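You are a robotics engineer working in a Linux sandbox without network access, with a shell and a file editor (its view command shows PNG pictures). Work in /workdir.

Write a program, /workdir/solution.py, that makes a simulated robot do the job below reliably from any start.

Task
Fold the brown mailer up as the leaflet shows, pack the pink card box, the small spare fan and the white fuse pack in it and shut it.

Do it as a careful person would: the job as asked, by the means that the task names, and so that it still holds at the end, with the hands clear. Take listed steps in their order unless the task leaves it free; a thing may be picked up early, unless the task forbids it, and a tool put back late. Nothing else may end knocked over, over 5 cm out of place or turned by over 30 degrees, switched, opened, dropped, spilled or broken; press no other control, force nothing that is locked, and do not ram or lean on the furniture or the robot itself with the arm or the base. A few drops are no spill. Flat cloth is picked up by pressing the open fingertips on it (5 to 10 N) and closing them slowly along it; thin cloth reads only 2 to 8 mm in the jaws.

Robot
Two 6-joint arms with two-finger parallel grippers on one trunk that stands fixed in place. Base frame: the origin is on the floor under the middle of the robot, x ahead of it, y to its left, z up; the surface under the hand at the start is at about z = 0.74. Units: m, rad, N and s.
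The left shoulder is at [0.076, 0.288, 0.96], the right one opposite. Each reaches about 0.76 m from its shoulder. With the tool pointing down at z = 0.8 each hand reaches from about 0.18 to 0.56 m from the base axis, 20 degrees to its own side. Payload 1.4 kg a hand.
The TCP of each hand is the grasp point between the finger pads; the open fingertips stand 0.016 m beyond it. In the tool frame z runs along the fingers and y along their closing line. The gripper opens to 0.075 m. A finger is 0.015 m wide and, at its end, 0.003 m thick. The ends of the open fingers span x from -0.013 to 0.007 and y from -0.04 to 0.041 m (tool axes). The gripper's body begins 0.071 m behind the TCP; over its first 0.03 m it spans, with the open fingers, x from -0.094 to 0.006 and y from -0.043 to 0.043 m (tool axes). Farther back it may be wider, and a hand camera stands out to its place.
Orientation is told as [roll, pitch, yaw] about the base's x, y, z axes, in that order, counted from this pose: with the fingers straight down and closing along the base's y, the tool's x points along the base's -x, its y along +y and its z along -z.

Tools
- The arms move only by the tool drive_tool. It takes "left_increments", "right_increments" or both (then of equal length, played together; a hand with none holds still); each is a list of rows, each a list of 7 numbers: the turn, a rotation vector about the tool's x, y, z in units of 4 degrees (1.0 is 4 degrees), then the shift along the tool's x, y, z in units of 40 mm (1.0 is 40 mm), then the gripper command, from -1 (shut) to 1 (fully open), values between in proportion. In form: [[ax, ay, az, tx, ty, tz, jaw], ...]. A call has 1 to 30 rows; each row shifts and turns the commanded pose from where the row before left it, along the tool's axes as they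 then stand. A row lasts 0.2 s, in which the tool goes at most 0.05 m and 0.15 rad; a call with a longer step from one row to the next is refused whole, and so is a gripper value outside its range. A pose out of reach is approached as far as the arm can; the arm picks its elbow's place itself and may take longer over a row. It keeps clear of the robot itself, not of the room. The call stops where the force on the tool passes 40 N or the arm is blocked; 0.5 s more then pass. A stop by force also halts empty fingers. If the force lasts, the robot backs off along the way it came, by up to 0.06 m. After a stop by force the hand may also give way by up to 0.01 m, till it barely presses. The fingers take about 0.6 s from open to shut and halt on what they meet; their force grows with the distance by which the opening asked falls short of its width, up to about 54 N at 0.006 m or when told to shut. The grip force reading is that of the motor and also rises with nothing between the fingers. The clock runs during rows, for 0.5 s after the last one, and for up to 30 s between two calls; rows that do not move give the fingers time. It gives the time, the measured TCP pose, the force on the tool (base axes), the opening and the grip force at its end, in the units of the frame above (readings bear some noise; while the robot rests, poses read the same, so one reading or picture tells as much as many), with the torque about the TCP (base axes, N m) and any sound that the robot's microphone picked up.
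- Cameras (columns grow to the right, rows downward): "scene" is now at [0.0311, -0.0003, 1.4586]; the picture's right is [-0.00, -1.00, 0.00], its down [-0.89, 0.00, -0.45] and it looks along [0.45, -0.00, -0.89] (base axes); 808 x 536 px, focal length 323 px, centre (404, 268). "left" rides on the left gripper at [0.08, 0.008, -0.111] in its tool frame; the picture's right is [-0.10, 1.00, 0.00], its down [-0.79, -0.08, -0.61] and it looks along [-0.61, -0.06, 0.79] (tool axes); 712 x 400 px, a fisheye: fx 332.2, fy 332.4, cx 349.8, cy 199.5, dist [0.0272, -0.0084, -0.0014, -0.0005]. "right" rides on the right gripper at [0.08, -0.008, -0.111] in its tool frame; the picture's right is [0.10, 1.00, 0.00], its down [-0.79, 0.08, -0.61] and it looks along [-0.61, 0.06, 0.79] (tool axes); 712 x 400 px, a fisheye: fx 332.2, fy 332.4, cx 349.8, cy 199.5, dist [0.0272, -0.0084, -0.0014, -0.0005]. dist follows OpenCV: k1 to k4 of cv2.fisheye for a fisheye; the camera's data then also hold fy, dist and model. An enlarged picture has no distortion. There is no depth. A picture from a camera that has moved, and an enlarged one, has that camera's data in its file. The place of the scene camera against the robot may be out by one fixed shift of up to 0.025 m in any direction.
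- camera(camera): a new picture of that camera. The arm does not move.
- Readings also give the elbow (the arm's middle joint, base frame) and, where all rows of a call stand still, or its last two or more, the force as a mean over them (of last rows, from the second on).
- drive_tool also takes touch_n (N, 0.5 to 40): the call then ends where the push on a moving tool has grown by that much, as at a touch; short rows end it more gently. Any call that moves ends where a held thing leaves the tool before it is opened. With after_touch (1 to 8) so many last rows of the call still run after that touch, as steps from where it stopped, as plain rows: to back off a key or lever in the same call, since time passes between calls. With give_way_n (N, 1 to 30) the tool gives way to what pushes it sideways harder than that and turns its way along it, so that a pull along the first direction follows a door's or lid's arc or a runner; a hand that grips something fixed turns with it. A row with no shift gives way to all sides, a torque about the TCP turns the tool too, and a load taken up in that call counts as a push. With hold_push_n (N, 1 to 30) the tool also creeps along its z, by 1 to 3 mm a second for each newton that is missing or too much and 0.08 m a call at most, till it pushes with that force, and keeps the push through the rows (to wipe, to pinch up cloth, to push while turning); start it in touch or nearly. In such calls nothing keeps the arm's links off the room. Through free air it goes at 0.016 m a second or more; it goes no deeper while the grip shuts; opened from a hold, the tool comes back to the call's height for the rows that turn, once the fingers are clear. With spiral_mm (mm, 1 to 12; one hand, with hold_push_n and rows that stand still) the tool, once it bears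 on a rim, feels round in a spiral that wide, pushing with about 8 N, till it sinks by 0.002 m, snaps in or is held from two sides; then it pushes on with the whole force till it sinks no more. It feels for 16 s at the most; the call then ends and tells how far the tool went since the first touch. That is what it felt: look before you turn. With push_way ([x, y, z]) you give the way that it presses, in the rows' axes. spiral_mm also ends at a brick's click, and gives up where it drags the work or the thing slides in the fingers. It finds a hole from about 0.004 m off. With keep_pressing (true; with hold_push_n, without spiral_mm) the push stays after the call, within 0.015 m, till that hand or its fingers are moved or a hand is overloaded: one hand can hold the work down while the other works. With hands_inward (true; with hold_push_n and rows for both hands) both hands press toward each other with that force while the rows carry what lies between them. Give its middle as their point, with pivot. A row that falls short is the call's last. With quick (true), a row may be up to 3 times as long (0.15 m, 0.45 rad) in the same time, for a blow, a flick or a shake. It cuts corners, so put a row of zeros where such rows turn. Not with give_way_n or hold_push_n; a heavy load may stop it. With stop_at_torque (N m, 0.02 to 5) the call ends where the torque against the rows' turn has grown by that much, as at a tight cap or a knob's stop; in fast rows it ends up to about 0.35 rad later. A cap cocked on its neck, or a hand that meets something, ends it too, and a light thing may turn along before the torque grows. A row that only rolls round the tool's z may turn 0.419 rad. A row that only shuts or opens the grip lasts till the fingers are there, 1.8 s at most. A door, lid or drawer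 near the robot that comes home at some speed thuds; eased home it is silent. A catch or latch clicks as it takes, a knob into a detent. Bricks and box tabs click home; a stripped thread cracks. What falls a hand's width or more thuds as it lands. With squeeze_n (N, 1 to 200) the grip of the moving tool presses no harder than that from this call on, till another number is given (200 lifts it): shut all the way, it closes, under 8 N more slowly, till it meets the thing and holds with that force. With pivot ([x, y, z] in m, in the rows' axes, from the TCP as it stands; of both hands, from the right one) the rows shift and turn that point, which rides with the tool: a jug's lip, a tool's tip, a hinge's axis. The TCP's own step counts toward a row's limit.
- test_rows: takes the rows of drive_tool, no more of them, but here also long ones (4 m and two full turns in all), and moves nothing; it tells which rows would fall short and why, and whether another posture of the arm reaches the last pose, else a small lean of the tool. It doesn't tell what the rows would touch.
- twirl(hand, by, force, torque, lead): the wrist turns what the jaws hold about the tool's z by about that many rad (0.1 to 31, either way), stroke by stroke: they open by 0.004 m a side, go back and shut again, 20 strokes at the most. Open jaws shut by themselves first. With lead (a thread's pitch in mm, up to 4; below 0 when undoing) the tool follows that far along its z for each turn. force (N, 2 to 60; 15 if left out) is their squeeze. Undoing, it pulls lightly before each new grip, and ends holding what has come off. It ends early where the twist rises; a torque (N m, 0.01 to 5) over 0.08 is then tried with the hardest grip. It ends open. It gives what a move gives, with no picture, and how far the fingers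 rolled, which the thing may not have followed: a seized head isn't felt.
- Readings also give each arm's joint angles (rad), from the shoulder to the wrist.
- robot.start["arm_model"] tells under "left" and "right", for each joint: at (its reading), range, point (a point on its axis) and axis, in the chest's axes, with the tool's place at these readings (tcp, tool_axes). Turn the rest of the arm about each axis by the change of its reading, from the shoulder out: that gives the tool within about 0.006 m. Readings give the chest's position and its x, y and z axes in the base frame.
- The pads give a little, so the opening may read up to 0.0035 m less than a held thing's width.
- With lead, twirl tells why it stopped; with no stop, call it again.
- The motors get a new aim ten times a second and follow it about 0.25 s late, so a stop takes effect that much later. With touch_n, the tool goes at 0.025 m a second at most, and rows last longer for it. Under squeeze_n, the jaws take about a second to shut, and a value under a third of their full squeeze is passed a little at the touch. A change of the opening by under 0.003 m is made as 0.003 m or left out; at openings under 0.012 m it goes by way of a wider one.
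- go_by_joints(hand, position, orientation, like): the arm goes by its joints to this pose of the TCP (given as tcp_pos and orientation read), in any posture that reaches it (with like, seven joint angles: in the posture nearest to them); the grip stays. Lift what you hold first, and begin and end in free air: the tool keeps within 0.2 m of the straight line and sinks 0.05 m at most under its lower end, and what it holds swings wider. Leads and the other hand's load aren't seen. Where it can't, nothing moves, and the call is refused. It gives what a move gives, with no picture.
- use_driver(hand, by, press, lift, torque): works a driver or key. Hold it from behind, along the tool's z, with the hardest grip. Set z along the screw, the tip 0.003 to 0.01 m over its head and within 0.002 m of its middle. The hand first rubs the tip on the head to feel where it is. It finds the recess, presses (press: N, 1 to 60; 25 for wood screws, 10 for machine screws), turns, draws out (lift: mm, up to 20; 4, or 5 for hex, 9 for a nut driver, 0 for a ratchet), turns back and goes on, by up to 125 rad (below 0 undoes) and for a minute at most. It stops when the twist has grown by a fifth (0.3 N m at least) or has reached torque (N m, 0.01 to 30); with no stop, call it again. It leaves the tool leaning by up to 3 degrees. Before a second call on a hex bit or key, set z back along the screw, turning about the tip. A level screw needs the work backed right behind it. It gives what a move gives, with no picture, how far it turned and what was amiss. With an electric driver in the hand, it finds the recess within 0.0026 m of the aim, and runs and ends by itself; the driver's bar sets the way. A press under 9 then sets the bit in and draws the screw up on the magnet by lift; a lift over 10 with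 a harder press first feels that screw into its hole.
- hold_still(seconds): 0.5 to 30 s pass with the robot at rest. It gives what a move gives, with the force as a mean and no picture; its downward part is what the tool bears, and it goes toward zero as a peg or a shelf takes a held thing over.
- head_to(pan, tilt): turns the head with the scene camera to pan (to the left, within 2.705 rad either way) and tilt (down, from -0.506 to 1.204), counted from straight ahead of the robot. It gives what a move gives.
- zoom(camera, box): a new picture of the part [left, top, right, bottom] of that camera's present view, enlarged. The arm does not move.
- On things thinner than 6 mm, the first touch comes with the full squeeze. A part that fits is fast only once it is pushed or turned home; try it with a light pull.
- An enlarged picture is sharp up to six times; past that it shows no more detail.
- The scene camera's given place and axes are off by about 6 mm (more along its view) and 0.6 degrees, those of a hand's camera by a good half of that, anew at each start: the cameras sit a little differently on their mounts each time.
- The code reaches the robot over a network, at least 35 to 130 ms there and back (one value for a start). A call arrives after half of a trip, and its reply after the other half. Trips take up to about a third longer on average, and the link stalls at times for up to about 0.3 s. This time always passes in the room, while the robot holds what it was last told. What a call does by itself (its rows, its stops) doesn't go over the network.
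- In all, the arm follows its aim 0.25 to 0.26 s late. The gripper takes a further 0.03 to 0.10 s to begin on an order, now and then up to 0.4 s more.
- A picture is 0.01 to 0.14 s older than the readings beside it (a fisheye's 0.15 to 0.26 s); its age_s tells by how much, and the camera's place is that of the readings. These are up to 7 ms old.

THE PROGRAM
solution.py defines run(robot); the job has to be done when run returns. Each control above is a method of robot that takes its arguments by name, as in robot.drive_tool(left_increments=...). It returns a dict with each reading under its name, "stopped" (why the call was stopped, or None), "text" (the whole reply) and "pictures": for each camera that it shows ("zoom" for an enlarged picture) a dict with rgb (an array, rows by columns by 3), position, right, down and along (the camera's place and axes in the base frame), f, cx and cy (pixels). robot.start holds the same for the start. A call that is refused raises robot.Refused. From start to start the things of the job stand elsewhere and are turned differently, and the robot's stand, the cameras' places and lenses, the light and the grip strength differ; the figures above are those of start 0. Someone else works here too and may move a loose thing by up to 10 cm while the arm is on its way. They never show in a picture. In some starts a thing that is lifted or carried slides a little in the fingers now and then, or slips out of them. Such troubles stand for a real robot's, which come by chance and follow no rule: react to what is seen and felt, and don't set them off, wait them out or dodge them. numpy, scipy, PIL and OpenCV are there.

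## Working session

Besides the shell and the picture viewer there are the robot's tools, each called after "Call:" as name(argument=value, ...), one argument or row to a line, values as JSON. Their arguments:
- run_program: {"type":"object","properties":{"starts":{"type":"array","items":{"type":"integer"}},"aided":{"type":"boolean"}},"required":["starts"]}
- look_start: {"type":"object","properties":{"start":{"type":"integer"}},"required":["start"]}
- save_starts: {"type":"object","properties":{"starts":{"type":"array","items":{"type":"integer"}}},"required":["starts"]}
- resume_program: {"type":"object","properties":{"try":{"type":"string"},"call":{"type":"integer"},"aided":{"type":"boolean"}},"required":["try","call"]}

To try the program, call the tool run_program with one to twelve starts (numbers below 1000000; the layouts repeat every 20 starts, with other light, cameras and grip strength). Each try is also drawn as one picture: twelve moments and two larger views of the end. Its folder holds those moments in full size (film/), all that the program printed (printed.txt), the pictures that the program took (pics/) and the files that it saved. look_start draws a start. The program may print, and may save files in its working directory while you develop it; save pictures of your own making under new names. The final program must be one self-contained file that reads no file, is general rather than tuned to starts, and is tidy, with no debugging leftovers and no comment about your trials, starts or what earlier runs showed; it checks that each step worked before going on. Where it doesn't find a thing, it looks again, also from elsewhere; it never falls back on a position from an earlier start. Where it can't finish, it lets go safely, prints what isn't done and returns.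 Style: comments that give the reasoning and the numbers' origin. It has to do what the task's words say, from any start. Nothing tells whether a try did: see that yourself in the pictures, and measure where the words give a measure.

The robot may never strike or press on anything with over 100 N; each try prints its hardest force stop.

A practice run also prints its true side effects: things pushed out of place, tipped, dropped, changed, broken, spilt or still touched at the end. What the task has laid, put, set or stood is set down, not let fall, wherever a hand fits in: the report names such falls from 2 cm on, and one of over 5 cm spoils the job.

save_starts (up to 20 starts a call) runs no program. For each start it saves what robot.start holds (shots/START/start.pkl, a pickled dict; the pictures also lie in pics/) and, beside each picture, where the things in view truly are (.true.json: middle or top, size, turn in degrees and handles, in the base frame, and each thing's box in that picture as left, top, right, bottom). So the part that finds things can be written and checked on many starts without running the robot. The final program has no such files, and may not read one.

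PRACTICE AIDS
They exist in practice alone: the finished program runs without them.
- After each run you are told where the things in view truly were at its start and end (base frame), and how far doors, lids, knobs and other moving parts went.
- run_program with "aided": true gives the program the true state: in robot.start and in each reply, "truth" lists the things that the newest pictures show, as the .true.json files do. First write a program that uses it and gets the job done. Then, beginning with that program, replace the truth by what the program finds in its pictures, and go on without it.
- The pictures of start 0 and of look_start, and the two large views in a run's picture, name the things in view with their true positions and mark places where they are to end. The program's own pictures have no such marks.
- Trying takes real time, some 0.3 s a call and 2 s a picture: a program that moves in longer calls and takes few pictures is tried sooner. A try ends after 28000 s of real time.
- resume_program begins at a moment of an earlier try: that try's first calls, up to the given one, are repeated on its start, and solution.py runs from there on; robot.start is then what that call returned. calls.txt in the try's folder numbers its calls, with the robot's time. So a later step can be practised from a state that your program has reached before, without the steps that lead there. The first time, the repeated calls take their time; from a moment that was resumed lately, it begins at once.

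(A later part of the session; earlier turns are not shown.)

```bash
cd /workdir; cat src/p4_motion.py; cat src/p5_cell.py
```

```text
# ------------------------------------------------------------------------------------------ moving

FRICTION_LAG = vec(5, 15, 10, 10, 9, 8)*1e-3  # how far (rad) each joint stays behind its command
STIFFNESS = vec(80, 80, 80, 10, 10, 10)  # N m per rad, from pressing on the table
BACKLASH = 0.0034  # the first joint has this much play (rad) that its reading does not show
SAG = vec(0, 3.5, 9, 8.5, 0, 0)*1e-3  # nor do the readings show how far (rad) the arm's weight bends the joints
NO_FORCE = np.zeros(3)


def tip_offset(finger, gap):
    """From the TCP to one fingertip (1 or -1, along the tool's y) or to the point between the tips (0)."""
    return vec(0, finger*(max(gap, 0)/2 + 1.5), 16)


class Arm:
    """Turns paths of the true fingertips, with the force that they are to exert, into rows for drive_tool."""

    def __init__(self, hand, start):
        self.hand, self.gap, self.trail, self.unsure = hand, 75., [], False
        self.set_errors(*np.zeros((3, 6)))
        self.read(start)
        self.mount = Frame(*self.measured).inverted().times(told_camera(start['pictures'][hand]))
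        self.restart(self.measured)

    def set_errors(self, offset, base, camera):
        """Each joint's offset, and how the arm's foot and its camera sit off their given places."""
        R = turn(base[3:])
        self.offset, self.camera_error = offset, camera
        self.base = Frame(shoulder(self.hand) + base[:3] - R @ shoulder(self.hand), R)

    def read(self, reply):
        R = Rotation.from_euler('xyz', reply[self.hand + '_orientation']).as_matrix() @ DOWN
        self.measured = (1000*np.array(reply[self.hand + '_tcp_pos']), R)
        self.opening = 1000*reply[self.hand + '_opening']
        self.grip = reply[self.hand + '_gripper_force']
        self.force = -np.array(reply[self.hand + '_force'])  #D

    def restart(self, sent):
        """Plan on from where the arm is, and from the pose that the robot now takes as its command."""
        self.sent, self.push = sent, NO_FORCE
        self.goal = self.actual()
        self.q = self.solve(*self.goal)
        self.lag = inverse(self.hand, *self.sent) - inverse(self.hand, *self.measured)

    def joint_error(self, q):
        return self.offset + SAG*weight_load(self.hand, q)

    def solve(self, p, R):
        return inverse(self.hand, self.base.local(p), self.base.R.T @ R)

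    def spare(self, p, R):
        """How far (rad) the joints' readings stay from their limits at a true pose of the TCP."""
        return margin(self.solve(p, R) - self.offset)

    def reach(self, tip, R):
        return self.spare(tip - 16*R[:, 2], R)

    def miss(self, p, R):
        """By how much (mm) the joints' limits keep the TCP from a pose."""
        q = within_limits(self.solve(p, R) - self.offset) + self.offset
        return np.linalg.norm(self.base.point(forward(self.hand, q)[0]) - p)

    def joints(self, measured=None):
        """The joint readings for a measured pose, less the play of the first joint."""
        q = inverse(self.hand, *(measured or self.measured))
        q[0] -= BACKLASH*np.clip((inverse(self.hand, *self.sent)[0] - q[0])/FRICTION_LAG[0], -1, 1)
        return q

    def actual(self, q=None):
        q = self.joints() if q is None else q
        p, R = forward(self.hand, q + self.joint_error(q))
        return self.base.point(p), self.base.R @ R

    def camera(self, q):
        return Frame(*self.actual(q)).times(self.mount.nudged(self.camera_error))

    def tip(self, finger=0):
        p, R = self.actual()
        return p + R @ tip_offset(finger, self.opening)

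    def spheres(self, step=None):
        p, R, gap = (*self.goal, self.gap) if step is None else step[:3]
        return arm_spheres(self.hand, inverse(self.hand, p, R), gap)

    def cabinet_room(self, step):
        """The robot judges by its commands, which are off by the arm's errors, and keeps 5 mm away by itself."""
        q = self.solve(*step[:2])
        commanded = arm_spheres(self.hand, q - self.joint_error(q), step[2])
        return min(clearance(self.spheres(step), [STAND]), clearance(commanded, [STAND]) - 5)

    def compliance(self, tip, R):
        """The matrix that turns a force on the fingertips into their give (mm)."""
        _, _, P, A = chain(self.hand, inverse(self.hand, tip - 16*R[:, 2], R))
        levers = np.cross(A, tip - P)
        return levers.T @ (levers/STIFFNESS[:, None])/1000

    def shortfall(self, way):
        """The force along a direction that would make up for what the tips lag behind their goal."""
        p, R = self.goal
        tip = p + 16*R[:, 2]
        return (tip - self.tip()) @ way/(way @ self.compliance(tip, R) @ way)

    def plan(self, ways, frame):
        """A path of (TCP, axes, gap, force, finger), one entry for each row, through the waypoints.

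        A waypoint may give: p (the tip's place) or by (its shift), R, gap (below 0 grips), F (the force
        to exert), f (which fingertip is meant), frame, step (mm a row) or n (rows), and joints (go
        there by the joints instead of straight). What it does not give stays as it is.
        """
        path, (p, R), gap, force, finger = [], self.goal, self.gap, self.push, 0
        for way in ways:
            at = way.get('frame', frame)
            mirror = round(np.linalg.det(at.R))
            finger = mirror*way['f'] if 'f' in way else finger
            tip = p + R @ tip_offset(finger, gap)
            to = at.point(way['p']) if 'p' in way else tip + at.R @ way.get('by', (0, 0, 0))
            to_R, to_gap = at.R @ way['R']*(1, mirror, 1) if 'R' in way else R, way.get('gap', gap)
            to_force = at.R @ way['F'] if 'F' in way else force
            if way.get('joints'):
                q = inverse(self.hand, p, R)
                change = inverse(self.hand, to - to_R @ tip_offset(finger, to_gap), to_R) - q
                # No row then shifts by over 36 mm or turns by over 0.12 rad, well within the robot's limits.
                n = int(max(abs(change) @ (600, 600, 520, 290, 200, 90)/45, abs(change).sum()/0.2)) + 1
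                while True:
                    poses = [forward(self.hand, q + change*k/n) for k in range(n + 1)]
                    if all(np.linalg.norm(a[0] - b[0]) < 36 and np.linalg.norm(rotvec(a[1].T @ b[1])) < 0.11
                           for a, b in zip(poses, poses[1:])):
                        break
                    n += 1 + n//5
                path += [(*pose, to_gap, to_force, finger) for pose in poses[1:]]
            else:
                spin = rotvec(R.T @ to_R)
                n = way.get('n', max(np.linalg.norm(to - tip)/way.get('step', 20), np.linalg.norm(spin)/0.09, 1))
                # The soft wrist turns by about 0.025 rad for each newton, so forces are built up in steps too.
                n = int(np.ceil(max(n, np.linalg.norm(to_force - force)/2.5) - 1e-6))
                for k in np.arange(1, n + 1)/n:
                    Rk, gap_k = R @ turn(spin*k), gap + (to_gap - gap)*k if finger else to_gap
                    path.append((tip + (to - tip)*k - Rk @ tip_offset(finger, gap_k), Rk, gap_k,
                                 force + (to_force - force)*k, finger))
            p, R, gap, force = path[-1][:4]
        return path

    def rows(self, path):
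        """Each command leads the wanted joint angles by their friction lag and by their give under the force."""
        rows, self.trail = [], []
        for p, R, gap, force, finger in path:
            q = self.solve(p, R)
            _, _, P, A = chain(self.hand, q)
            give = np.cross(A, p + R @ tip_offset(finger, gap) - P) @ force/1000/STIFFNESS
            self.lag = np.clip(self.lag + 2*(q + give - self.q), -FRICTION_LAG, FRICTION_LAG)
            self.q = q + give
            p0, R0 = self.sent
            p1, R1 = forward(self.hand, within_limits(q - self.joint_error(q) + self.lag + give))
            spin, shift = rotvec(R0.T @ R1), R0.T @ (p1 - p0)
            # A row beyond 50 mm or 0.15 rad would be refused; the next row makes up for what is cut off.
            cut = max(1, np.linalg.norm(shift)/49, np.linalg.norm(spin)/0.148)
            rows.append([*np.degrees(spin/cut)/4, *shift/cut/40, np.clip(gap/37.5 - 1, -1, 1)])
            self.sent = (p0 + R0 @ shift/cut, R0 @ turn(spin/cut))
            self.trail.append(self.sent)
            self.goal, self.gap, self.push = (p, R), gap, force
        return np.array(rows).tolist()


def other_hand(hand):
    return 'left' if hand == 'right' else 'right'


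class Body:
    """Both arms, and what they have to keep clear of."""

    def __init__(self, robot):
        self.robot, self.sounds = robot, []
        self.arms = {hand: Arm(hand, robot.start) for hand in SIDE}
        self.table, self.mailer, self.items, self.carried = None, None, things_to_pack(), None

    def obstacles(self, but=None):
        things = [item.solid() for item in self.items if item.pose is not None and item is not but]
        return self.table.solids() + things + (mailer_solids(self.mailer) if self.mailer else [])

    def parked(self, hand):
        """Out of the scene camera's view of the table. The hand reaches 60 mm farther out than its tips."""
        return dict(p=vec(215, SIDE[hand]*np.clip(self.table.ends[hand] - 80, 380, 470), 950), R=DOWN, frame=WORLD)

    def note(self, reply):
        for arm in self.arms.values():
            arm.read(reply)
        self.sounds += re.findall(r'heard: (.*)', reply['text'])
        return reply

    def wait(self, seconds):
        self.note(self.robot.hold_still(seconds=seconds))

    def move(self, frame, options=None, **ways):
        """Takes one hand or both through their waypoints (see Arm.plan); options go to drive_tool."""
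        paths = {hand: self.arms[hand].plan(way, frame) for hand, way in ways.items()}
        count = max(map(len, paths.values()))
        for hand, path in paths.items():
            path += [path[-1]]*(count - len(path))
            if max(self.arms[hand].miss(*step[:2]) for step in path) > 12:
                raise Trouble(f'a place is beyond the reach of the {hand} arm')
        self.check(paths)  #D
        standing = {hand: [(*arm.goal, arm.gap, arm.push, 0)]*count for hand, arm in self.arms.items()}
        done = 0
        while done < count:
            reply = self.drive({hand: path[done:done + 30] for hand, path in paths.items()}, options)
            if 'out of reach' in reply['text']:
                # The call has ended at that row, with the command somewhat short of it. Parking sets it anew.
                row = int(re.search(r'out of reach.*?row (\d+)', reply['text'])[1])
                for arm in map(self.arms.get, paths):
                    arm.restart(arm.trail[row - 1])
                    arm.unsure = True
                raise Trouble('an arm came too near the robot itself')
            if not reply['stopped']:
                done += 30
                continue
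            for arm in self.arms.values():
                arm.restart(arm.measured)  # this is what a stop makes of both arms' commands
            if 'left the tool' not in reply['stopped'] or self.carried:
                raise Trouble(reply['stopped'].split(';')[0])
            # Card that bends in the jaws can pass for lost. The forces are built up again and the move goes on;
            # a true loss shows at the next look.
            done += int(re.search(r'row (\d+)', reply['stopped'])[1]) - 1
            steps = {hand: path[max(done - 1, 0)] for hand, path in {**standing, **paths}.items()}
            self.drive({hand: [(p, R, gap, force*k, finger) for k in np.linspace(0, 1, 7)]
                        for hand, (p, R, gap, force, finger) in steps.items()})

    def drive(self, paths, options=None):
        rows = {hand + '_increments': self.arms[hand].rows(path) for hand, path in paths.items()}
        return self.note(self.robot.drive_tool(**rows, **(options or {})))

    def route(self, hand, frame, goal, enough=25):
        """Waypoints to a goal through free air: the simplest of many routes that keeps clear, or else the clearest."""
        arm, solids, other = self.arms[hand], self.obstacles(), self.arms[other_hand(hand)].spheres()
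        goal = {'gap': arm.gap, 'frame': frame, **goal, 'F': NO_FORCE, 'joints': True}
        (p, R0), (q, R1, *_) = arm.goal, arm.plan([dict(goal, joints=False, n=1)], frame)[-1]
        tight = min(arm.spare(p, R0), 0.03) - 0.015

        def room(step):
            return clearance(arm.spheres(step), solids, other) if arm.spare(*step[:2]) > tight else -1000

        def via(tcp, R):
            return dict(goal, p=tcp + R @ tip_offset(0, 0), R=R, f=0, frame=WORLD)

        def routes():
            yield []
            aside = vec(-30, 70*SIDE[hand], 40)
            for d0, d1 in [(60*UP, 60*UP), (-60*R0[:, 2], -60*R1[:, 2]), (aside, aside), (130*UP, 130*UP)]:
                yield from ([via(q + d1, R1)], [via(p + d0, R0)], [via(p + d0, R0), via(q + d1, R1)])
            yield [dict(goal, **self.parked(hand))]
            for d0, d1 in np.random.default_rng(0).normal((-20, 40*SIDE[hand], 60), 55, (25, 2, 3)):
                yield from ([via(p + d0, R0), via(q + d1, R1)], [via(p + d0, R0), dict(goal, **self.parked(hand))])

        # Next to the start and the goal a route cannot be clearer than they are themselves.
        enough = min(enough, clearance(arm.spheres(), solids, other) - 2, room((q, R1, goal['gap'])) - 2)
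        best = (-np.inf, None)
        for vias in routes():
            if all(arm.reach(way['p'], way['R']) > 0.05 for way in vias):
                least = np.inf
                for step in arm.plan(vias + [goal], frame):
                    least = min(least, room(step))
                    if least <= best[0]:
                        break
                best = max(best, (least, vias), key=lambda route: route[0])
                if best[0] >= enough:
                    break
        if best[0] < min(enough, 12): say('   CLOSE', hand, round(best[0]), round(enough), len(best[1]))  #D
        if best[0] < min(enough - 6, 3) or enough < -500:
            raise Trouble(f'the {hand} arm finds no free way')
        return best[1] + [goal]

    def travel(self, hand, frame, goal):
        self.move(frame, **{hand: self.route(hand, frame, goal)})

    def park(self, *hands):
        for hand in hands or SIDE:
            arm = self.arms[hand]
            if np.linalg.norm(arm.goal[0] + 16*arm.goal[1][:, 2] - self.parked(hand)['p']) > 15:
                self.travel(hand, WORLD, self.parked(hand))
            # In free air an arm comes to rest within 12 mm of its command, so more means that it is not as thought.
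            if arm.unsure or np.linalg.norm(arm.measured[0] - arm.sent[0]) > 20:
                say('   RESYNC', hand, arm.measured[0] - arm.sent[0])  #D
                angles = Rotation.from_matrix(arm.sent[1] @ DOWN).as_euler('xyz')
                self.note(self.robot.go_by_joints(hand=hand, position=(arm.sent[0]/1000).tolist(),
                                                  orientation=angles.tolist()))
                arm.unsure = False

# ------------------------------------------------------------------------- looking and calibrating

class Cell(Body):
    """The robot together with what it has seen."""

    def __init__(self, robot):
        super().__init__(robot)
        self.scene, self.scene_error, self.doubts = None, np.zeros(6), []
        self.gains = {camera: white_balance(picture) for camera, picture in robot.start['pictures'].items()}

    @property
    def box(self):
        return box_of(self.mailer)

    def angle(self, name):
        return self.mailer.get(name, 0)

    def expect(self, box=None, otherwise=(), **angles):
        """Notes how a move should leave the mailer. The next look also tries the state before, and 'otherwise'."""
        self.doubts.append(self.mailer)
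        self.mailer = {**self.mailer, **angles, **(placed(box) if box else {})}
        self.doubts += [{**self.mailer, **other} for other in otherwise]

    def distance_to(self, pose):
        """How far the mailer's walls, some 130 mm from its middle, are from where they would be at that pose."""
        x, y, yaw = flat_pose(self.box) - pose
        return np.linalg.norm((x, y, 130*rad(wrap(yaw))))

    def overview(self):
        picture = self.robot.camera(camera='scene')['pictures']['scene']
        self.scene = View(picture, told_camera(picture).nudged(self.scene_error), self.gains['scene'])
        return self.scene

    def close_up(self, point, radius):
        """An enlarged part of the scene camera's picture. The head stays still, so one correction holds for all."""
        size, middle = self.scene.size, self.scene.project(point)
        half = size/size[1]*self.scene.focal[0]*radius/self.scene.camera.local(point)[2]
        middle = np.clip(middle, half, size - half)
        box = [int(v) for v in (*(middle - half), *(middle + half))]
        picture = self.robot.zoom(camera='scene', box=box)['pictures']['zoom']
        return View(picture, told_camera(picture).nudged(self.scene_error), self.gains['scene'])

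    def mailer_view(self, states):
        uv = self.scene.project(edge_points([solid for state in states for solid in mailer_solids(state)]))
        ray = vec(*((uv.min(0) + uv.max(0))/2 - self.scene.centre)/self.scene.focal, 1)
        depth = self.scene.camera.local(self.box.origin)[2]
        half = (np.ptp(uv, axis=0)/2*self.scene.size[1]/self.scene.size).max()*depth/self.scene.focal[0]
        return self.close_up(self.scene.camera.point(ray*depth), min(half + 25, 450))

    def hand_view(self, hand):
        """A picture of a hand's camera, and the joint angles that go with it."""
        self.wait(0.5)  # this camera's pictures are up to 0.26 s old
        arm, picture = self.arms[hand], self.robot.camera(camera=hand)['pictures'][hand]
        tool = told_camera(picture).times(arm.mount.inverted())
        q = arm.joints((tool.origin, tool.R))
        return View(picture, arm.camera(q), self.gains[hand]), q

    def views(self):
        """The table as the scene camera sees it and then, for as long as more is asked for, as the hands' do."""
        self.park()
        yield self.overview()
        for hand, s in SIDE.items():
            for y, bearing in ((330, 180), (130, 180 - 30*s)):
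                self.travel(hand, WORLD, dict(p=(self.table.edge + 40, s*y, 930), R=leaning(bearing, 5)))
                yield self.hand_view(hand)[0]
            self.park(hand)

    def survey(self):
        """Finds the table, the leaflet and the flat blank. At first the arms may hide the table's ends."""
        self.note(self.robot.head_to(pan=0, tilt=1.05))
        self.mailer, self.doubts, self.table = None, [], Table(self.overview())
        self.park()
        self.table = Table(self.overview())
        for view in self.views():
            state, share = search_mailer(view, dict(x=self.table.edge + 180, y=0, yaw=0), self.table, 180, 400)
            if share > 0.6:
                self.mailer = state
                self.park()
                return self.look(x=15, y=15)
        raise Trouble('the flat mailer was not found')

    def look(self, **spread):
        """Finds the mailer again, and measures the creases that are in doubt or are named with their spread."""
        states = [self.mailer, *self.doubts[::-1]]
        changed = {name: 10 for name in PANELS if np.ptp([state.get(name, 0) for state in states])}
        spread = {'x': 8, 'y': 8, 'yaw': 4, **changed, **spread}

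        def best_fit(states):
            view = self.mailer_view(states)
            fits = [fit_mailer(view, state, spread) for state in states]
            # A state that hides from the camera is not taken before the expected one.
            return min(((misfit(view, fit[0], self.table) + 60*bool(i), *fit) for i, fit in enumerate(fits)),
                       key=lambda fit: fit[0])

        wrong, state, found = best_fit(states)
        self.seen(wrong, state, spread, found)  #D
        if wrong > 1500 or found < 25:
            # It may have slipped, or somebody may have moved it.
            view = self.overview()
            for _ in range(2):
                states = [search_mailer(view, state, self.table, 60, 220)[0] for state in states]
            wrong, state, found = min((wrong, state, found), best_fit(states), key=lambda fit: (fit[2] < 25, fit[0]))
            self.seen(wrong, state, spread, found)  #D
        if wrong > 4000 or found < 25:
            raise Trouble('the mailer does not look as it should')
        self.mailer, self.doubts = state, []

    def confirm(self, **spread):
        """A last look with the hand close by, as somebody may have moved the mailer while it was on its way."""
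        before = flat_pose(self.box)
        self.look(**spread)
        if self.distance_to(before) > 20:
            raise Trouble('the mailer is no longer where it was')

    def viewpoints(self, hand, count=14):
        """Poses from which the hand's camera sees the blank, with joint angles as unlike each other as can be."""
        rng, arm, found = np.random.default_rng(1), self.arms[hand], []
        solids, other = self.obstacles(), self.arms[other_hand(hand)].spheres()
        corners = self.box.point([(s*u, v, 0) for s in (-1, 1) for u, v in (
            (220, -46), (220, 46), (133, -97), (133, 97), (132, 175), (60, 265), (60, -115))])
        corners = corners[corners[:, 0] > self.table.edge + 5]
        for _ in range(8000):
            tip = rng.uniform((280, -250, 810), (580, 250, 930)) + (0, 80*SIDE[hand], 0)
            R = leaning(*rng.uniform((-180, 0, -180), (180, 60, 180)))
            if arm.reach(tip, R) > 0.15:
                q = arm.solve(tip - 16*R[:, 2], R)
                camera = arm.camera(q)
                # The hand fills the lower middle of the picture, and edges seen at a flat angle tell little.
                x, y, z = camera.local(corners).T
                seen = (z > 0) & (abs(x) < 1.4*z) & (y > -0.6*z) & (y < np.where(abs(x) > 0.6*z, 0.6, 0.1)*z)
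                seen &= np.linalg.norm(corners - camera.origin, axis=1) < 1.9*(camera.origin[2] - TABLE)
                if seen.sum() >= 5 and clearance(arm_spheres(hand, q, 75), solids, other) > 45:
                    found.append((seen.sum(), q, dict(p=tip, R=R, gap=75)))
        if len(found) < count:
            raise Trouble(f'the {hand} hand cannot see the blank')
        found.sort(key=lambda view: -view[0])
        found = [view for view in found if view[0] >= min(8, found[:5*count][-1][0])]
        Q, chosen = np.array([q for _, q, _ in found])*(1.5, 2, 1.5, 1, 1, 0.7), [0]
        while len(chosen) < count:
            chosen.append(np.linalg.norm(Q[:, None] - Q[chosen], axis=2).min(1).argmax())
        tour = [min(chosen, key=lambda i: Q[i, 5])]
        while len(tour) < count:
            tour.append(min(set(chosen) - set(tour), key=lambda i: np.linalg.norm(Q[i] - Q[tour[-1]])))
        return [found[i][2] for i in tour]

    def calibrate(self):
        """Each hand looks at the flat blank from many poses, and its outline tells where the camera truly was.

        One fit then gives the errors of both arms and the blank's true place, and that in turn the scene
        camera's error.
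        """
        self.survey()
        views, first = [], self.box
        for hand in SIDE:
            for goal in self.viewpoints(hand):
                self.travel(hand, WORLD, goal)
                views.append((hand, *self.hand_view(hand)))
            self.park(hand)
            self.look()
            if self.distance_to(flat_pose(first)) > 2:
                raise Trouble('the blank was moved during the calibration')
        for _, view, _ in views:
            state = search_mailer(view, self.mailer, self.table, 12, 70)[0]
            view.camera = first.times(box_of(state).inverted()).times(view.camera)
        # The usual sizes of each arm's errors (see Arm.set_errors; rad and mm) and of the blank's (mm and degrees).
        usual = np.r_[np.tile([0.025]*6 + [7, 3, 3, 0.004, 0.01, 0.004] + [3.5]*3 + [0.006]*3, 2), 20, 20, 0.5]
        x = np.zeros(39)

        def apply(x):
            for arm, errors in zip(self.arms.values(), (x*usual)[:36].reshape(2, 3, 6)):
                arm.set_errors(*errors)
            return on_table(*flat_pose(first) + (x*usual)[36:])

        def residuals(x):
            to_seen = self.box.times(apply(x).inverted())
            return np.concatenate([x] + [weight @ camera.nudge_to(to_seen.times(self.arms[hand].camera(q)))
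                                         for hand, q, camera, weight in sights])

        # The second pass starts each picture from the first one's result, which frees any that had settled wrongly.
        for spread in ((15, 0.06), (10, 0.03)):
            sights = []
            for hand, view, q in views:
                camera, information, found = fit_camera(view, self.mailer, spread)
                # Play and friction scatter the hand by another 0.7 mm and 3 mrad from pose to pose.
                covariance = np.linalg.inv(information) + np.diag(np.repeat((0.7, 0.003), 3)**2)
                if found.sum() > 110:
                    sights.append((hand, q, camera, np.linalg.cholesky(np.linalg.inv(covariance)).T))
            if min(sum(sight[0] == hand for sight in sights) for hand in SIDE) < 7:
                raise Trouble('too few pictures show the blank')
            x = least_squares(residuals, x, loss='soft_l1', f_scale=2, ftol=1e-4).x
            self.mailer = placed(apply(x))
            for hand, view, q in views:
                view.camera = self.arms[hand].camera(q)
            self.calibrated(residuals(x))  #D
        for arm in self.arms.values():
            arm.restart(arm.sent)
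        view = self.mailer_view([self.mailer])
        told = view.camera.nudged(-self.scene_error)
        view.camera = self.box.times(first.inverted()).times(view.camera)
        self.scene_error = told.nudge_to(fit_camera(view, self.mailer, (15, 0.01))[0])
        self.table = Table(self.overview())
```

```bash
cd /workdir; cat src/p1_kin.py; cat src/p2_model.py
```

```text
"""Folds the brown mailer, packs the card box, the fan and the fuse pack in it and shuts it.

Lengths are in mm, forces in N and angles in degrees; only joint angles and rotation vectors are
in rad. The mailer's frame lies on the table under the middle of its base: u runs to the right as
seen from the front wall, v toward the lid.

Two facts shape nearly every step. The arms are soft and their readings are off by about 10 mm, so
they are first calibrated against the flat blank, and forces are set by commanding the deflection
that goes with them. And a crease springs back: held at an angle A it comes to rest near
0.65 (A - 11), so whatever has to stand upright by itself is first folded to 145 or more.
"""
import functools
import itertools
import re

import cv2
import numpy as np
from scipy.optimize import least_squares, nnls
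from scipy.spatial.transform import Rotation

SIDE = {'left': 1, 'right': -1}
TABLE = 740.0


class Trouble(Exception):
    """A step did not go as it should. Whoever catches this lets go, looks and tries again."""


# ---------------------------------------------------------------------------------------- geometry

rad = np.radians


def vec(*a):
    return np.array(a, float)


def sind(a):
    return np.sin(rad(a))


def cosd(a):
    return np.cos(rad(a))


def wrap(a, period=360):
    return (a + period/2) % period - period/2


def turn(v):
    return cv2.Rodrigues(np.asarray(v, float))[0]


def rotvec(R):
    return Rotation.from_matrix(R).as_rotvec()


def rx(a):
    return turn((rad(a), 0, 0))


def ry(a):
    return turn((0, rad(a), 0))


def rz(a):
    return turn((0, 0, rad(a)))


def axes(z, x=None, y=None):
    """A tool's orientation from the way its fingers point and, roughly, one more of its axes."""
    z = vec(*z)/np.linalg.norm(z)
    x = np.cross(y, z) if x is None else vec(*x)
    x -= z*(x @ z)
    x /= np.linalg.norm(x)
    return np.c_[x, np.cross(z, x), z]


def leaning(bearing, lean, roll=0):
    """A tool whose hand leans from the vertical toward that bearing; at roll 0 its camera is on that side."""
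    return rz(bearing) @ ry(lean) @ np.diag([1., -1, -1]) @ rz(roll)


class Frame:
    def __init__(self, origin, R):
        self.origin, self.R = vec(*origin), R

    def point(self, p):
        return self.origin + np.asarray(p, float) @ self.R.T

    def local(self, p):
        return (p - self.origin) @ self.R

    def nudged(self, by):
        return Frame(self.origin + by[:3], turn(by[3:]) @ self.R)

    def nudge_to(self, other):
        return np.r_[other.origin - self.origin, rotvec(other.R @ self.R.T)]

    def times(self, other):
        return Frame(self.point(other.origin), self.R @ other.R)

    def inverted(self):
        return Frame(-self.origin @ self.R, self.R.T)

    def mirrored(self, s):
        """Moves are written for the mailer's right side (s = 1); in this frame they serve the left one (-1) too."""
        return Frame(self.origin, self.R*(s, 1, 1))


def bearing_of(v):
    return np.degrees(np.arctan2(v[1], v[0]))


def on_table(x, y, yaw):
    return Frame((x, y, TABLE), rz(yaw))


def flat_pose(frame):
    return vec(*frame.origin[:2], bearing_of(frame.R[:, 0]))


WORLD = Frame((0, 0, 0), np.eye(3))
UP = vec(0, 0, 1)


# -------------------------------------------------------------------------------------- kinematics
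# The robot's arm model in closed form: a turn about the vertical, three pitches, a yaw and a roll.

DOWN = np.diag([-1., 1, -1])
FLANGE = np.array([[0, 0, 1.], [0, 1, 0], [-1, 0, 0]])
WRIST = vec(44, 0, 166.3)  # from the wrist's centre to the TCP, in tool axes
STRAIGHT = np.arctan2(60, 245)  # the elbow's angle when the arm is stretched out
# The joints' ranges; the elbow is kept 0.14 short of straight.
LIMITS = np.array([(-2.5831, 3.0194), (-1.5359, 2.0595), (0.38, 3.0543),
                   (-1.5359, 1.5359), (0.0349, 3.1067), (-2.0595, 2.0595)])


def shoulder(hand):
    return vec(60, 300*SIDE[hand], 960)


def chain(hand, q):
    """The TCP's place and axes, and for each joint a point on its axis and that axis."""
    s, a = SIDE[hand], np.degrees(q)
    base = rz(-s*a[0])
    upper, fore, link = (base @ ry(pitch) for pitch in np.cumsum(a[1:4]) - (0, 90, 90))
    knuckle = link @ rz(s*(a[4] - 90))
    R = knuckle @ rx(-s*a[5]) @ FLANGE
    P = np.cumsum([shoulder(hand), 20*base[:, 0], 264*upper[:, 2], fore @ (245, 0, 60), 74*link[:, 0], (0, 0, 0)], 0)
    return P[5] + R @ WRIST, R, P, np.array([-s*UP, *[base[:, 1]]*3, s*link[:, 2], -s*knuckle[:, 0]])


def forward(hand, q):
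    return chain(hand, q)[:2]


def inverse(hand, p, R):
    """The joint angles for a TCP pose; beyond reach, those that stretch the arm toward it."""
    s, w = SIDE[hand], p - R @ WRIST - shoulder(hand)
    bearing = np.arctan2(w[1], w[0])
    M = turn(-bearing*UP) @ R @ FLANGE.T
    pitch = (np.arctan2(-M[2, 0], M[0, 0]) + np.pi/2) % (2*np.pi) - np.pi/2
    yaw = np.arcsin(np.clip(M[1, 0], -1, 1))
    roll = (turn((0, pitch, 0)) @ turn(yaw*UP)).T @ M[:, 1]
    r, z = np.hypot(w[0], w[1]) - 20 - 74*np.cos(pitch), w[2] + 74*np.sin(pitch)
    upper, fore = 264, np.hypot(245, 60)
    bend = np.arccos(np.clip((r*r + z*z - upper**2 - fore**2)/(2*upper*fore), -1, 0.99))
    q2 = np.arctan2(r, z) - np.arctan2(fore*np.sin(bend), upper + fore*np.cos(bend))
    q3 = bend + STRAIGHT
    return vec(-s*bearing, q2, q3, pitch - q2 - q3 + np.pi/2, np.pi/2 + s*yaw, -s*np.arctan2(roll[2], roll[1]))


def margin(q):
    """How far (rad) the joints are from their limits. Of the reach that is left, 200 mm count as 1 rad."""
    return min((q - LIMITS[:, 0]).min(), (LIMITS[:, 1] - q).min(), 2.58*(0.9975 - np.cos((q[2] - STRAIGHT)/2)))


def within_limits(q):
    return np.clip(q, LIMITS[:, 0] + 0.01, LIMITS[:, 1] - 0.01)


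def weight_load(hand, q):
    """The torque of the arm's weight on each joint, as a share of its usual size. The masses (kg) are estimates."""
    _, R, P, A = chain(hand, q)
    centres = np.vstack([(P[1:4] + P[2:5])/2, P[4] + R @ (0, 0, 10), P[4] + R @ (8, 0, 85)])
    moments = np.cross(centres[None] - P[:, None], -9.81e-3*UP)*vec(1.4, 1.0, 0.45, 0.4, 0.75)[:, None]
    return np.triu(np.einsum('jkd,jd->jk', moments, A), -1).sum(1)/(1, 6, 5, 1.5, 0.5, 0.1)


# ------------------------------------------------------------------------------------------ shapes

class Plate:
    """A convex polygon with a thickness: a panel of the mailer, a thing to pack, a piece of furniture."""

    def __init__(self, polygon, thickness, spacing=4.0):
        xy = cv2.convexHull(np.array(polygon, 'f4'))[:, 0].astype(float)
        n, h, d = len(xy), thickness/2, np.roll(xy, -1, 0) - xy
        self.corners = np.vstack([np.c_[xy, np.full(n, w)] for w in (-h, h)])
        outward = np.c_[d[:, 1], -d[:, 0], np.zeros(n)]/np.linalg.norm(d, axis=1)[:, None]
        self.normals, self.offsets = np.vstack([outward, UP, -UP]), np.r_[(outward[:, :2]*xy).sum(1), h, h]
        edges = [(k + i, k + (i + 1) % n) for k in (0, n) for i in range(n)] + [(i, n + i) for i in range(n)]
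        points, ways = [], []
        for a, b in self.corners[edges]:
            length = np.linalg.norm(b - a)
            count = int((length - 1)/spacing)
            points += [a + (b - a)*(k + 0.5)/count for k in range(count)]
            ways += [(b - a)/length]*count
        self.points, self.ways = np.array(points), np.array(ways)

    def distance(self, frame, points):
        """From each point to the plate; a little too small off its corners."""
        return (frame.local(points) @ self.normals.T - self.offsets).max(1)

    def hit(self, frame, eye, points):
        """Whether the ray from the eye through each point meets the plate."""
        eye = frame.local(eye)
        slope = (frame.local(points) - eye) @ self.normals.T
        t = (self.offsets - self.normals @ eye)/np.where(abs(slope) < 1e-9, 1e-9, slope)
        return np.where(slope < 0, t, 0).max(1) < np.where(slope >= 0, t, np.inf).min(1)


def rectangle(length, width):
    return np.array([(-1, -1), (1, -1), (1, 1), (-1, 1)])*(length/2, width/2)


def prism(polygon, bottom, top):
    return Plate(polygon, top - bottom, 300), Frame((top + bottom)/2*UP, np.eye(3))


def block(x, y, z):
    return prism(list(itertools.product(x, y)), *z)


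STAND = block((-200, 162), (-750, 750), (0, 890))  # the cabinet that carries the arms
CARD = 2.8


def mailer_panels():
    """Each panel's parent, a point on its crease, the crease's axis and its shape, as measured on the flat blank."""
    def both(half):
        return half + [(-u, v) for u, v in half]

    panels = {}

    def add(name, parent, point, outline):
        axis = np.cross((*np.sign(point), 0), UP)
        panels[name] = (parent, vec(*point, 0), axis, Plate(outline, CARD))

    add('base', None, (0, 0), both([(88.2, -51.5), (88.2, 51.5)]))
    add('front', 'base', (0, -51.5), both([(86, -51.5), (86, -115)]))
    add('back', 'base', (0, 51.5), both([(86, 51.5), (86, 114.4)]))
    add('lid', 'back', (0, 114.4), both([(78, 114.4), (78, 214.1)]))
    add('tuck', 'lid', (0, 214.1), both([(73, 214.1)] + [(53 + 20*cosd(a), 250.5 + 20*sind(a))
                                                         for a in np.linspace(0, 90, 5)]))
    ear = [(85, 54.8), (129.7, 55.2), (133.2, 59), (133.2, 97), (109.5, 111.3), (85, 113)]
    wing = [(77, 117.5), (89, 119.3), (99.5, 124), (116, 139), (131.7, 160.5), (131.7, 190), (77, 208)]
    for end, s in (('R', 1), ('L', -1)):
        for name, parent, outline in (
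                ('front_ear', 'front', [(u, -v) for u, v in ear]), ('back_ear', 'back', ear), ('wing', 'lid', wing),
                ('outer', 'base', [(88.2, -53.3), (151.3, -53.3), (151.3, 53.3), (88.2, 53.3)]),
                ('top', 'outer' + end, [(151.3, -51), (158.1, -51), (158.1, 51), (151.3, 51)]),
                ('inner', 'top' + end, [(158.1, -49), (220.3, -46.3), (220.3, 46.3), (158.1, 49)])):
            add(name + end, parent, (s*outline[0][0], 0), [(s*u, v) for u, v in outline])
    return panels


PANELS = mailer_panels()


def panel_frames(angles):
    """For each panel, what takes a point of the flat blank (u, v, w off its mid-plane) to its folded place."""
    frames = {'base': Frame(CARD/2*UP, np.eye(3))}
    for name, (parent, point, axis, _) in list(PANELS.items())[1:]:
        R = turn(axis*rad(angles.get(name, 0)))
        frames[name] = frames[parent].times(Frame(point - R @ point, R))
    return frames


def panel(name, **angles):
    return panel_frames(angles)[name]


def placed(box):
    """The state of the flat blank at a frame. A state holds x, y, yaw and the angle of each crease that is bent."""
    return dict(zip(('x', 'y', 'yaw'), flat_pose(box)))


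def box_of(state):
    return on_table(state['x'], state['y'], state['yaw'])


def mailer_solids(state):
    box = box_of(state)
    return [(PANELS[name][3], box.times(frame)) for name, frame in panel_frames(state).items()]


class Item:
    """A thing to pack. The jaws span it along its x or y ('spans', as bearings of the camera's side).

    It comes down in the tray at the first 'u', clear of the walls and of the card box, and is then moved in
    to the second, out of the way of the lid's wings (u = 76). The hand has its camera toward 'bearing' and
    one of the 'leans'; with these it clears the walls, the lid and the things already packed.
    """
    HEIGHT = 16

    def __init__(self, name, colour, size, spans, u, bearing, leans):
        self.name, self.colour, self.size, self.spans = name, colour, size, spans
        self.u, self.bearing, self.leans = u, bearing, leans
        self.plate = Plate(rectangle(*size), self.HEIGHT, 2.0)
        self.radius = np.hypot(*size)/2
        self.pose = None  # x, y and yaw, while it is known to lie on the table
        self.regrips = 0

    def width(self, span):
        return self.size[int(abs(wrap(span, 180)) < 45)]

    def solid(self, pose=None):
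        x, y, yaw = self.pose if pose is None else pose
        return self.plate, Frame((x, y, TABLE + self.HEIGHT/2), rz(yaw))

    def place(self, span, u, v=1):
        """Its own frame within the mailer's, as it is put in when the jaws span it that way."""
        return Frame((u, v, CARD), rz(self.bearing - span))


def things_to_pack():
    return [Item('pink card box', 'pink', (70, 45), (0, 180), (7, 7), -90, (27,)),
            Item('small spare fan', 'black', (50, 50), (0, 90, 180, 270), (-48, -39), 180, (-15, 0, 10)),
            Item('white fuse pack', 'white', (55, 32), (90, 270), (56, 49), 0, (-15, 0, 10))]


def finger_points():
    """One finger in tool axes: a straight edge on the camera's side, a slanted one opposite."""
    profile = np.array([(-64, -94, 20), (-58, -94, 20), (-48, -73, 20), (-30, -54, 14),
                        (-11, -34, 8), (3, -19, 5.5), (16, -6, 3)]).T
    points = []
    for z in (16, 8, -1, -12, -25, -40, -52, -64):
        slanted, thick = (np.interp(z, profile[0], row) for row in profile[1:])
        points += [(x, y, z, 0) for x in np.linspace(slanted, 6.5, int(2 + (6.5 - slanted)/16)) for y in (0, thick)]
    return np.array(points)


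FINGER = finger_points()


def arm_spheres(hand, q, gap):
    """Spheres (x, y, z, radius) round the fingers, palm, motor, camera, wrist, forearm and elbow."""
    p, R, P, A = chain(hand, q)
    s, finger = SIDE[hand], FINGER + (0, max(gap, 0)/2, 0, 0)
    tool = np.vstack([finger, finger*(1, -1, 1, 1),
                      [(x, y, -76, 14) for x in range(-80, 0, 18) for y in (-30, -10, 10, 30)],
                      [(-44, 0, z, 31) for z in (-105, -130, -155)],
                      [(x, s*(x + 20)/13, -118, r) for x, r in ((5, 8), (20, 8), (35, 8), (50, 8), (62, 8), (84, 20))]])
    tool[:, :3] = tool[:, :3] @ R.T + p
    forearm = turn(A[1]*rad(13.8)) @ (P[3] - P[2])/252
    return np.vstack([tool, (*(P[4] + 55*s*A[4]), 42), (*P[4], 36), (*(0.6*P[3] + 0.4*P[4] + 40*s*A[4]), 36),
                      (*P[3], 45), [(*(P[3] - forearm*d), 42) for d in range(30, 241, 35)],
                      [(*p, 58) for p in np.linspace(P[1], P[2], 5)[2:]]])


def clearance(spheres, solids=(), other=None):
    gaps = [(plate.distance(frame, spheres[:, :3]) - spheres[:, 3]).min() for plate, frame in solids]
    if other is not None:
        apart = np.linalg.norm(spheres[:, None, :3] - other[:, :3], axis=2)
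        gaps.append((apart - spheres[:, 3:] - other[:, 3]).min())
    return min(gaps)
```

```bash
cd /workdir; cat src/p9_job.py src/dev.py src/exp.py mk.sh lg.sh; cat off.py; ls runs | tail -20
```

```text
# ----------------------------------------------------------------------------------------- the job

class Job(Packer):
    ATTEMPTS = 7

    def steps(self):
        return [('look round and calibrate the arms', self.calibrate),
                ('move the things out of the way', self.clear_the_middle),
                ('fold the front wall', self.fold_front),
                ('crease the back wall', self.crease_back),
                ('fold the back wall', self.fold_back),
                ('fold the right side', lambda: self.fold_side(1)),
                ('fold the left side', lambda: self.fold_side(-1)),
                *[(f'pack the {item.name}', lambda item=item: self.pack(item)) for item in self.items],
                ('fold the right wing', lambda: self.fold_wing(1)),
                ('fold the left wing', lambda: self.fold_wing(-1)),
                ('bend the tuck', self.crease_tuck),
                ('shut the lid', self.shut_lid)]

    def let_go(self, hand):
        """Sets down what the hand carries, lets go of what it holds and takes it away."""
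        arm = self.arms[hand]
        if self.carried and self.carried[1] == hand:
            self.wait(1)  # jaws that have lost a thing take a moment to shut
            still_held, (_, _, span, lean), self.carried = self.in_the_jaws(), self.carried, None
            if still_held:
                drop = arm.tip()[2] - TABLE - item_grip(span, lean)['p'][2]
                self.move(WORLD, **{hand: [dict(by=-drop*UP, step=6), dict(gap=min(arm.opening + 8, 75), n=5)]})
        if self.table and np.linalg.norm(arm.tip() - self.parked(hand)['p']) > 25:
            self.release(hand, min(arm.opening + 25, 75) if arm.opening > 0.8 else 0)

    def attempt(self, action, *arguments):
        """Gives what went wrong, or None."""
        try:
            action(*arguments)
        except (Trouble, self.robot.Refused) as trouble:
            self.rep(f'TROUBLE {trouble}', 'left', 'right'); say([f'{f.name}:{f.lineno}' for f in traceback.extract_tb(trouble.__traceback__)])  #D
            return trouble
        return None

    def do(self):
        """Each step begins with a look and goes on from what it sees, so a step that fails is simply begun again."""
        steps = self.steps()
        for i, (_, step) in enumerate(steps):
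            if i < FIRST: continue  #D
            say('==', i, _)  #D
            for _ in range(self.ATTEMPTS):
                trouble = self.attempt(step)
                if trouble is None:
                    break
                if STOP: return  #D
                # The hand that holds the mailer goes last.
                for hand in sorted(SIDE, key=lambda hand: bool(self.hold) and self.hold.hand == hand):
                    self.attempt(self.let_go, hand)
            else:
                print(f'Stopped ({trouble}). Not done:', ', '.join(name for name, _ in steps[i:]))
                return
            self.mark(f's{i + 1}')  #D
            if i + 1 >= LAST: return  #D


def run(robot):
    Job(robot).do()
import pickle, sys, time, base64, zlib, traceback
np.set_printoptions(precision=1, suppress=True, linewidth=200)
def say(*a):
    with open('log.txt', 'a') as f: print(*a, file=f)
TN = {'front wall': 'front', 'back wall': 'back', 'lid': 'lid', 'tuck flap': 'tuck'}
for _n, _w in (('R', 'right'), ('L', 'left')): TN.update({_w+' front ear': 'front_ear'+_n, _w+' back ear': 'back_ear'+_n, _w+' outer wall': 'outer'+_n, _w+' wall top': 'top'+_n, _w+' inner wall': 'inner'+_n, _w+' lid wing': 'wing'+_n})
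TRUE = {}; THINGS = {}; SHOWN = {}; NOW = dict(t=0, pic=0, grip=0)
class Spy:
    def __init__(s, robot): s.r = robot; s.start = dict(robot.start); s.start['pictures'] = {**{h: dict(position=(0, 0, 0), right=(1, 0, 0), down=(0, 1, 0), along=(0, 0, 1)) for h in SIDE}, **(robot.start.get('pictures') or {})}; s.Refused = robot.Refused; s.got(robot.start)
    def got(s, r):
        NOW['t'] = r.get('time', NOW['t'])
        if 'left_gripper_force' in r: NOW['grip'] = (r['left_gripper_force'], r['right_gripper_force'])
        for t in r.get('truth', []):
            n = t['name'].replace('brown mailer ', ''); THINGS[n] = t
            if n in TN: TRUE[TN[n]] = t['now']
            if n == 'brown mailer': TRUE.update(x=1000*t['centre'][0], y=1000*t['centre'][1], z=1000*t['centre'][2]-741.4, yaw=t['yaw'], tilt=t['tilt'])
        odd = [l for l in r.get('text', '').split('\n') if any(k in l for k in ('heard', 'stopped in', 'out of reach'))]
        if odd: say('   NOTE', *[l[:160] for l in odd])
        return r
    def __getattr__(s, n):
        def call(**k):
            r = s.got(getattr(s.r, n)(**k))
            if r.get('pictures'): NOW['pic'] += 1; pickle.dump((NOW['pic'], NOW['t'], n, k, dict(TRUE), {a: b for a, b in THINGS.items() if a not in TN}), open('truth.pkl', 'ab'))
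            return r
        return call
def short(k): return k.replace('front_ear', 'fe').replace('back_ear', 'be')
def _rep(s, tag, *hs, f=0, frame=None):
    fr = frame or (s.box if s.mailer else WORLD); o = f"{NOW['t']:.0f} {tag} "
    for h in hs: a = s.arms[h]; o += f"{h[0]}{np.round(fr.local(a.tip(f))).astype(int).tolist()} g{a.opening:.1f} F{np.round(a.force@fr.R).astype(int).tolist()} ".replace(', ', ',')
    ch = {k: round(v) for k, v in TRUE.items() if abs(SHOWN.get(k, 0)-v) >= 1.5}; SHOWN.update(ch)
    say(o+' '.join(f'{short(k)}={v}' for k, v in ch.items()))
def _seen(s, wrong, state, sure, found):
    say(f"   seen #{NOW['pic']} wrong{wrong:.0f} n{found} "+' '.join(f"{short(k)}={state[k]:.0f}({wrap(state[k]-TRUE.get(k, state[k])):+.1f})" for k, v in sure.items()))
def _check(s, paths):
    n = max(map(len, paths.values())); g = []
    for k in sorted(set(list(range(0, n, 3))+[n-1])):
        S = {h: s.arms[h].spheres(paths[h][k] if h in paths else None) for h in SIDE}
        g.append((clearance(S['left'], (), S['right']), min(clearance(a, [STAND]) for a in S.values()), min(clearance(a, s.table.solids()[2:]) for a in S.values())))
    g = np.min(g, 0)
    if g.min() < 10: say('   TIGHT hands,stand,leaflet', np.round(g))
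def _calibrated(s, fun):
    r = fun[39:].reshape(-1, 6)
    say('CAL', len(r), 'worst rms', np.sort(np.sqrt((r**2).mean(1)))[-4:], 'blank err', [round(float(wrap(s.mailer[k]-TRUE.get(k, 0))), 1) for k in ('x', 'y', 'yaw')])
def _plain(o):
    if isinstance(o, Frame): return ('Frame', o.origin, o.R)
    return o
def _mark(s, name):
    s.wait(0.5); say('MARK', name, NOW['t'])
    d = {k: v for k, v in s.__dict__.items() if k not in ('random', 'robot', 'arms', 'items', 'scene', 'carried', 'hold', 'table', 'troubles')}; d['hold'] = s.hold and s.hold.__dict__
    pickle.dump((d, {h: {k: _plain(v) for k, v in a.__dict__.items()} for h, a in s.arms.items()}, [(i.pose, 0) for i in s.items], TRUE, (s.table.edge, s.table.ends, s.table.leaflet[0].corners)), open(f'ck_{name}.pkl', 'wb'))
def _resume(s):
    d, A, poses, T, tab = pickle.loads(zlib.decompress(base64.b64decode(CK))); s.__dict__.update(d); TRUE.update(T)
    for h, a in s.arms.items(): a.__dict__.update({k: Frame(*v[1:]) if isinstance(v, tuple) and isinstance(v[0], str) else v for k, v in A[h].items()})
    for i, p in zip(s.items, poses): i.pose = None if p[1] else p[0]
    if s.hold: h = Hold.__new__(Hold); h.__dict__.update(s.hold); s.hold = h
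    s.table = Table.__new__(Table); s.table.edge, s.table.ends = tab[:2]; s.table.leaflet = prism(tab[2][:, :2], TABLE, 1100)
    s.overview()
Body.rep, Body.seen, Body.check, Body.calibrated, Body.mark, Body.resume = _rep, _seen, _check, _calibrated, _mark, _resume
CK = None
def _found(s, item, pose=0):
    T = THINGS.get(item.name); p = item.pose if isinstance(pose, int) else pose
    if not T: return say('   item', item.colour, p)
    c = 1000*np.array(T['centre'])
    say('   item', item.colour, p, *(('in box', s.box.local(c)) if p is None else ('err', p[:2]-c[:2], round(wrap(p[2]-T['yaw'], 90), 1), 'z', round(c[2]-748, 1))), 'tilt', T['tilt'])
Body.found = _found; FIRST = 0; STOP = False; LAST = 99
_wb = white_balance
def white_balance(p): return _wb(p) if 'rgb' in p else np.ones(3)
def run(robot):
    job = Job(Spy(robot))
    try: job.do()
    except Exception: say(traceback.format_exc())
# sh mk.sh [run_start mark]  -> dev build of solution.py; with a mark embeds that checkpoint and prints the call to resume from
cat src/p[1-9]*.py src/dev.py src/exp.py > solution.py
if [ -n "$2" ]; then d=runs/$1; python3 - $d $2 <<'P'
import sys,zlib,base64
d,m=sys.argv[1:]; t=[float(l.split()[2]) for l in open(d+'/log.txt') if l.startswith('MARK '+m+' ')][0]
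open('solution.py','a').write("CK=%r\n"%base64.b64encode(zlib.compress(open(f'{d}/ck_{m}.pkl','rb').read())).decode())
print(d,min(((abs(float(l.split()[1])-t),l.strip()) for l in open(d+'/calls.txt') if 'hold_still' in l))[1])
P
fi
# sh lg.sh RUN_start [from-pattern]
grep -v -e '   search' -e '   fit' -e ' lag \[' runs/$1/log.txt | cut -c1-${W:-210} | sed -n "/${2:-.}/,\$p"
# offline harness: the program with a kinematic stand-in for the robot
import glob,json,subprocess
exec(''.join(open(f).read() for f in sorted(glob.glob('src/p[1-9]*.py'))+['src/dev.py']))
LAY=pickle.load(open('lay.pkl','rb'))
def say(*a): print(*a)
def load(f):
    p={k:np.array(v) if isinstance(v,list) else v for k,v in json.load(open(f[:-4]+'.json')).items()}; p['rgb']=cv2.imread(f)[...,::-1].copy(); return p
def overlay(view,solids,im=None,col=(255,0,0)):
    im=view.rgb.clip(0,255).astype("u1") if im is None else im
    for p,f in solids:
        n=len(p.corners)//2
        for C in (p.corners[:n],p.corners[n:])[:1+(p.offsets[-1]>3)]:
            Q=f.point(np.vstack([np.linspace(a,b,5) for a,b in zip(C,np.roll(C,-1,0))]))
            cv2.polylines(im,[np.round(view.project(Q).clip(-2000,2000)*16).astype('i4')],True,col,1,cv2.LINE_AA,4)
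    return im
def montage(ims,n=3,s=0.6,name='pics/a.png'):
    W,H=int(808*s),int(536*s); o=[]
    for a in ims:
        k=min(W/a.shape[1],H/a.shape[0]); a=cv2.resize(a,None,fx=k,fy=k,interpolation=cv2.INTER_AREA); z=np.zeros((H,W,3),'u1'); z[:min(H,a.shape[0]),:min(W,a.shape[1])]=a[:H,:W]; o.append(z)
    while len(o)%n: o.append(o[0]*0)
    cv2.imwrite(name,np.vstack([np.hstack(o[i:i+n]) for i in range(0,len(o),n)])[...,::-1])
def fit_held(v,i,f): return f
class Fake:
    Refused=ZeroDivisionError
    def __init__(s,n): s.start=pickle.load(open(f'shots/{n}/start.pkl','rb')); s.calls=0; s.rows=0
def fake_table(edge,left=475,right=516,leaflet=420):
    t=Table.__new__(Table); t.edge=edge; t.ends=dict(left=left,right=right); t.leaflet=block((edge+leaflet,1200),(-200,200),(TABLE,1100))
    t.bare=((MAP[...,0]>edge)&(MAP[...,0]<edge+leaflet)&(MAP[...,1]<left)&(MAP[...,1]>-right)).astype('u1'); return t
class Dry(Job):
    def __init__(s,n,edge=None):
        Job.__init__(s,Fake(n)); L=LAY[n]; s.mailer=dict(L['blank']); s.table=fake_table(edge or L['edge']); s.quiet=True; s.worst={}; s.tag=''
        for it in s.items: it.pose=vec(*L['items'].get(it.name,(500,-280,10)))
    def drive(s,paths,options=None):
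        for h,p in paths.items():
            a=s.arms[h]; a.rows(p); q=a.solve(*a.goal); a.measured=a.sent=forward(h,q-a.joint_error(q)); a.opening=a.gap if a.gap>=0 else s.carried[0].width(s.carried[2]) if s.carried else 9 if s.mailer.get('outerR',0)>80 and h=='right' and not s.mailer.get('wingL') and not s.mailer.get('outerL') else 2; a.lag=a.lag*0
        s.robot.calls+=1; s.robot.rows+=len(p); s.sounds.append('click'); return dict(text='',stopped=None)
    def wait(s,t): s.robot.rows+=5*t
    def look(s,**k): s.robot.rows+=25; s.doubts=[]
    def find(s,item): pass
    def has_arrived(s,item): return item.pose is None
    def seen(s,*a): pass
    def rep(s,*a,**k):
        s.tag=a[0]
        if not s.quiet: print(a[0])
    def mark(s,n): pass
    def found(s,*a): pass
    def hand_view(s,h): return None,None
    def overview(s): return None
    def check(s,paths):
        n=max(map(len,paths.values()))
        for k in sorted(set(list(range(0,n,3))+[n-1])):
            S={h:s.arms[h].spheres(paths[h][k] if h in paths else None) for h in SIDE}
            v=dict(hands=clearance(S['left'],(),S['right']),stand=min(clearance(a,[STAND]) for a in S.values()),walls=min(clearance(a,s.table.solids()[2:]) for a in S.values()))
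            if not paths[list(paths)[0]][k] is None: v.update({'q'+h[0]:100*s.arms[h].spare(*paths[h][k][:2]) for h in paths})
            for a,b in v.items(): s.worst[a]=min(s.worst.get(a,(999,'')),(b,s.tag))
    def show(s): o=' '.join(f'{k}:{v:.0f}@{t}' for k,(v,t) in sorted(s.worst.items(),key=lambda e:e[1][0])[:4]); s.worst={}; return o
def from_mark(run,mark):
    """A Dry job in the state of a checkpoint."""
    global CK
    d=f'runs/{run}'; c=Dry(int(d.split('start')[1])%20); CK=base64.b64encode(zlib.compress(open(f'{d}/ck_{mark}.pkl','rb').read())); c.resume()
    c.table.bare=fake_table(c.table.edge).bare
    return c
086_start48
086_start50
086_start53
086_start54
086_start55
086_start56
097_start205
097_start207
097_start213
097_start232
097_start234
097_start235
097_start301
097_start327
097_start333
097_start376
097_start54
097_start55
098_start205
099_start205
```

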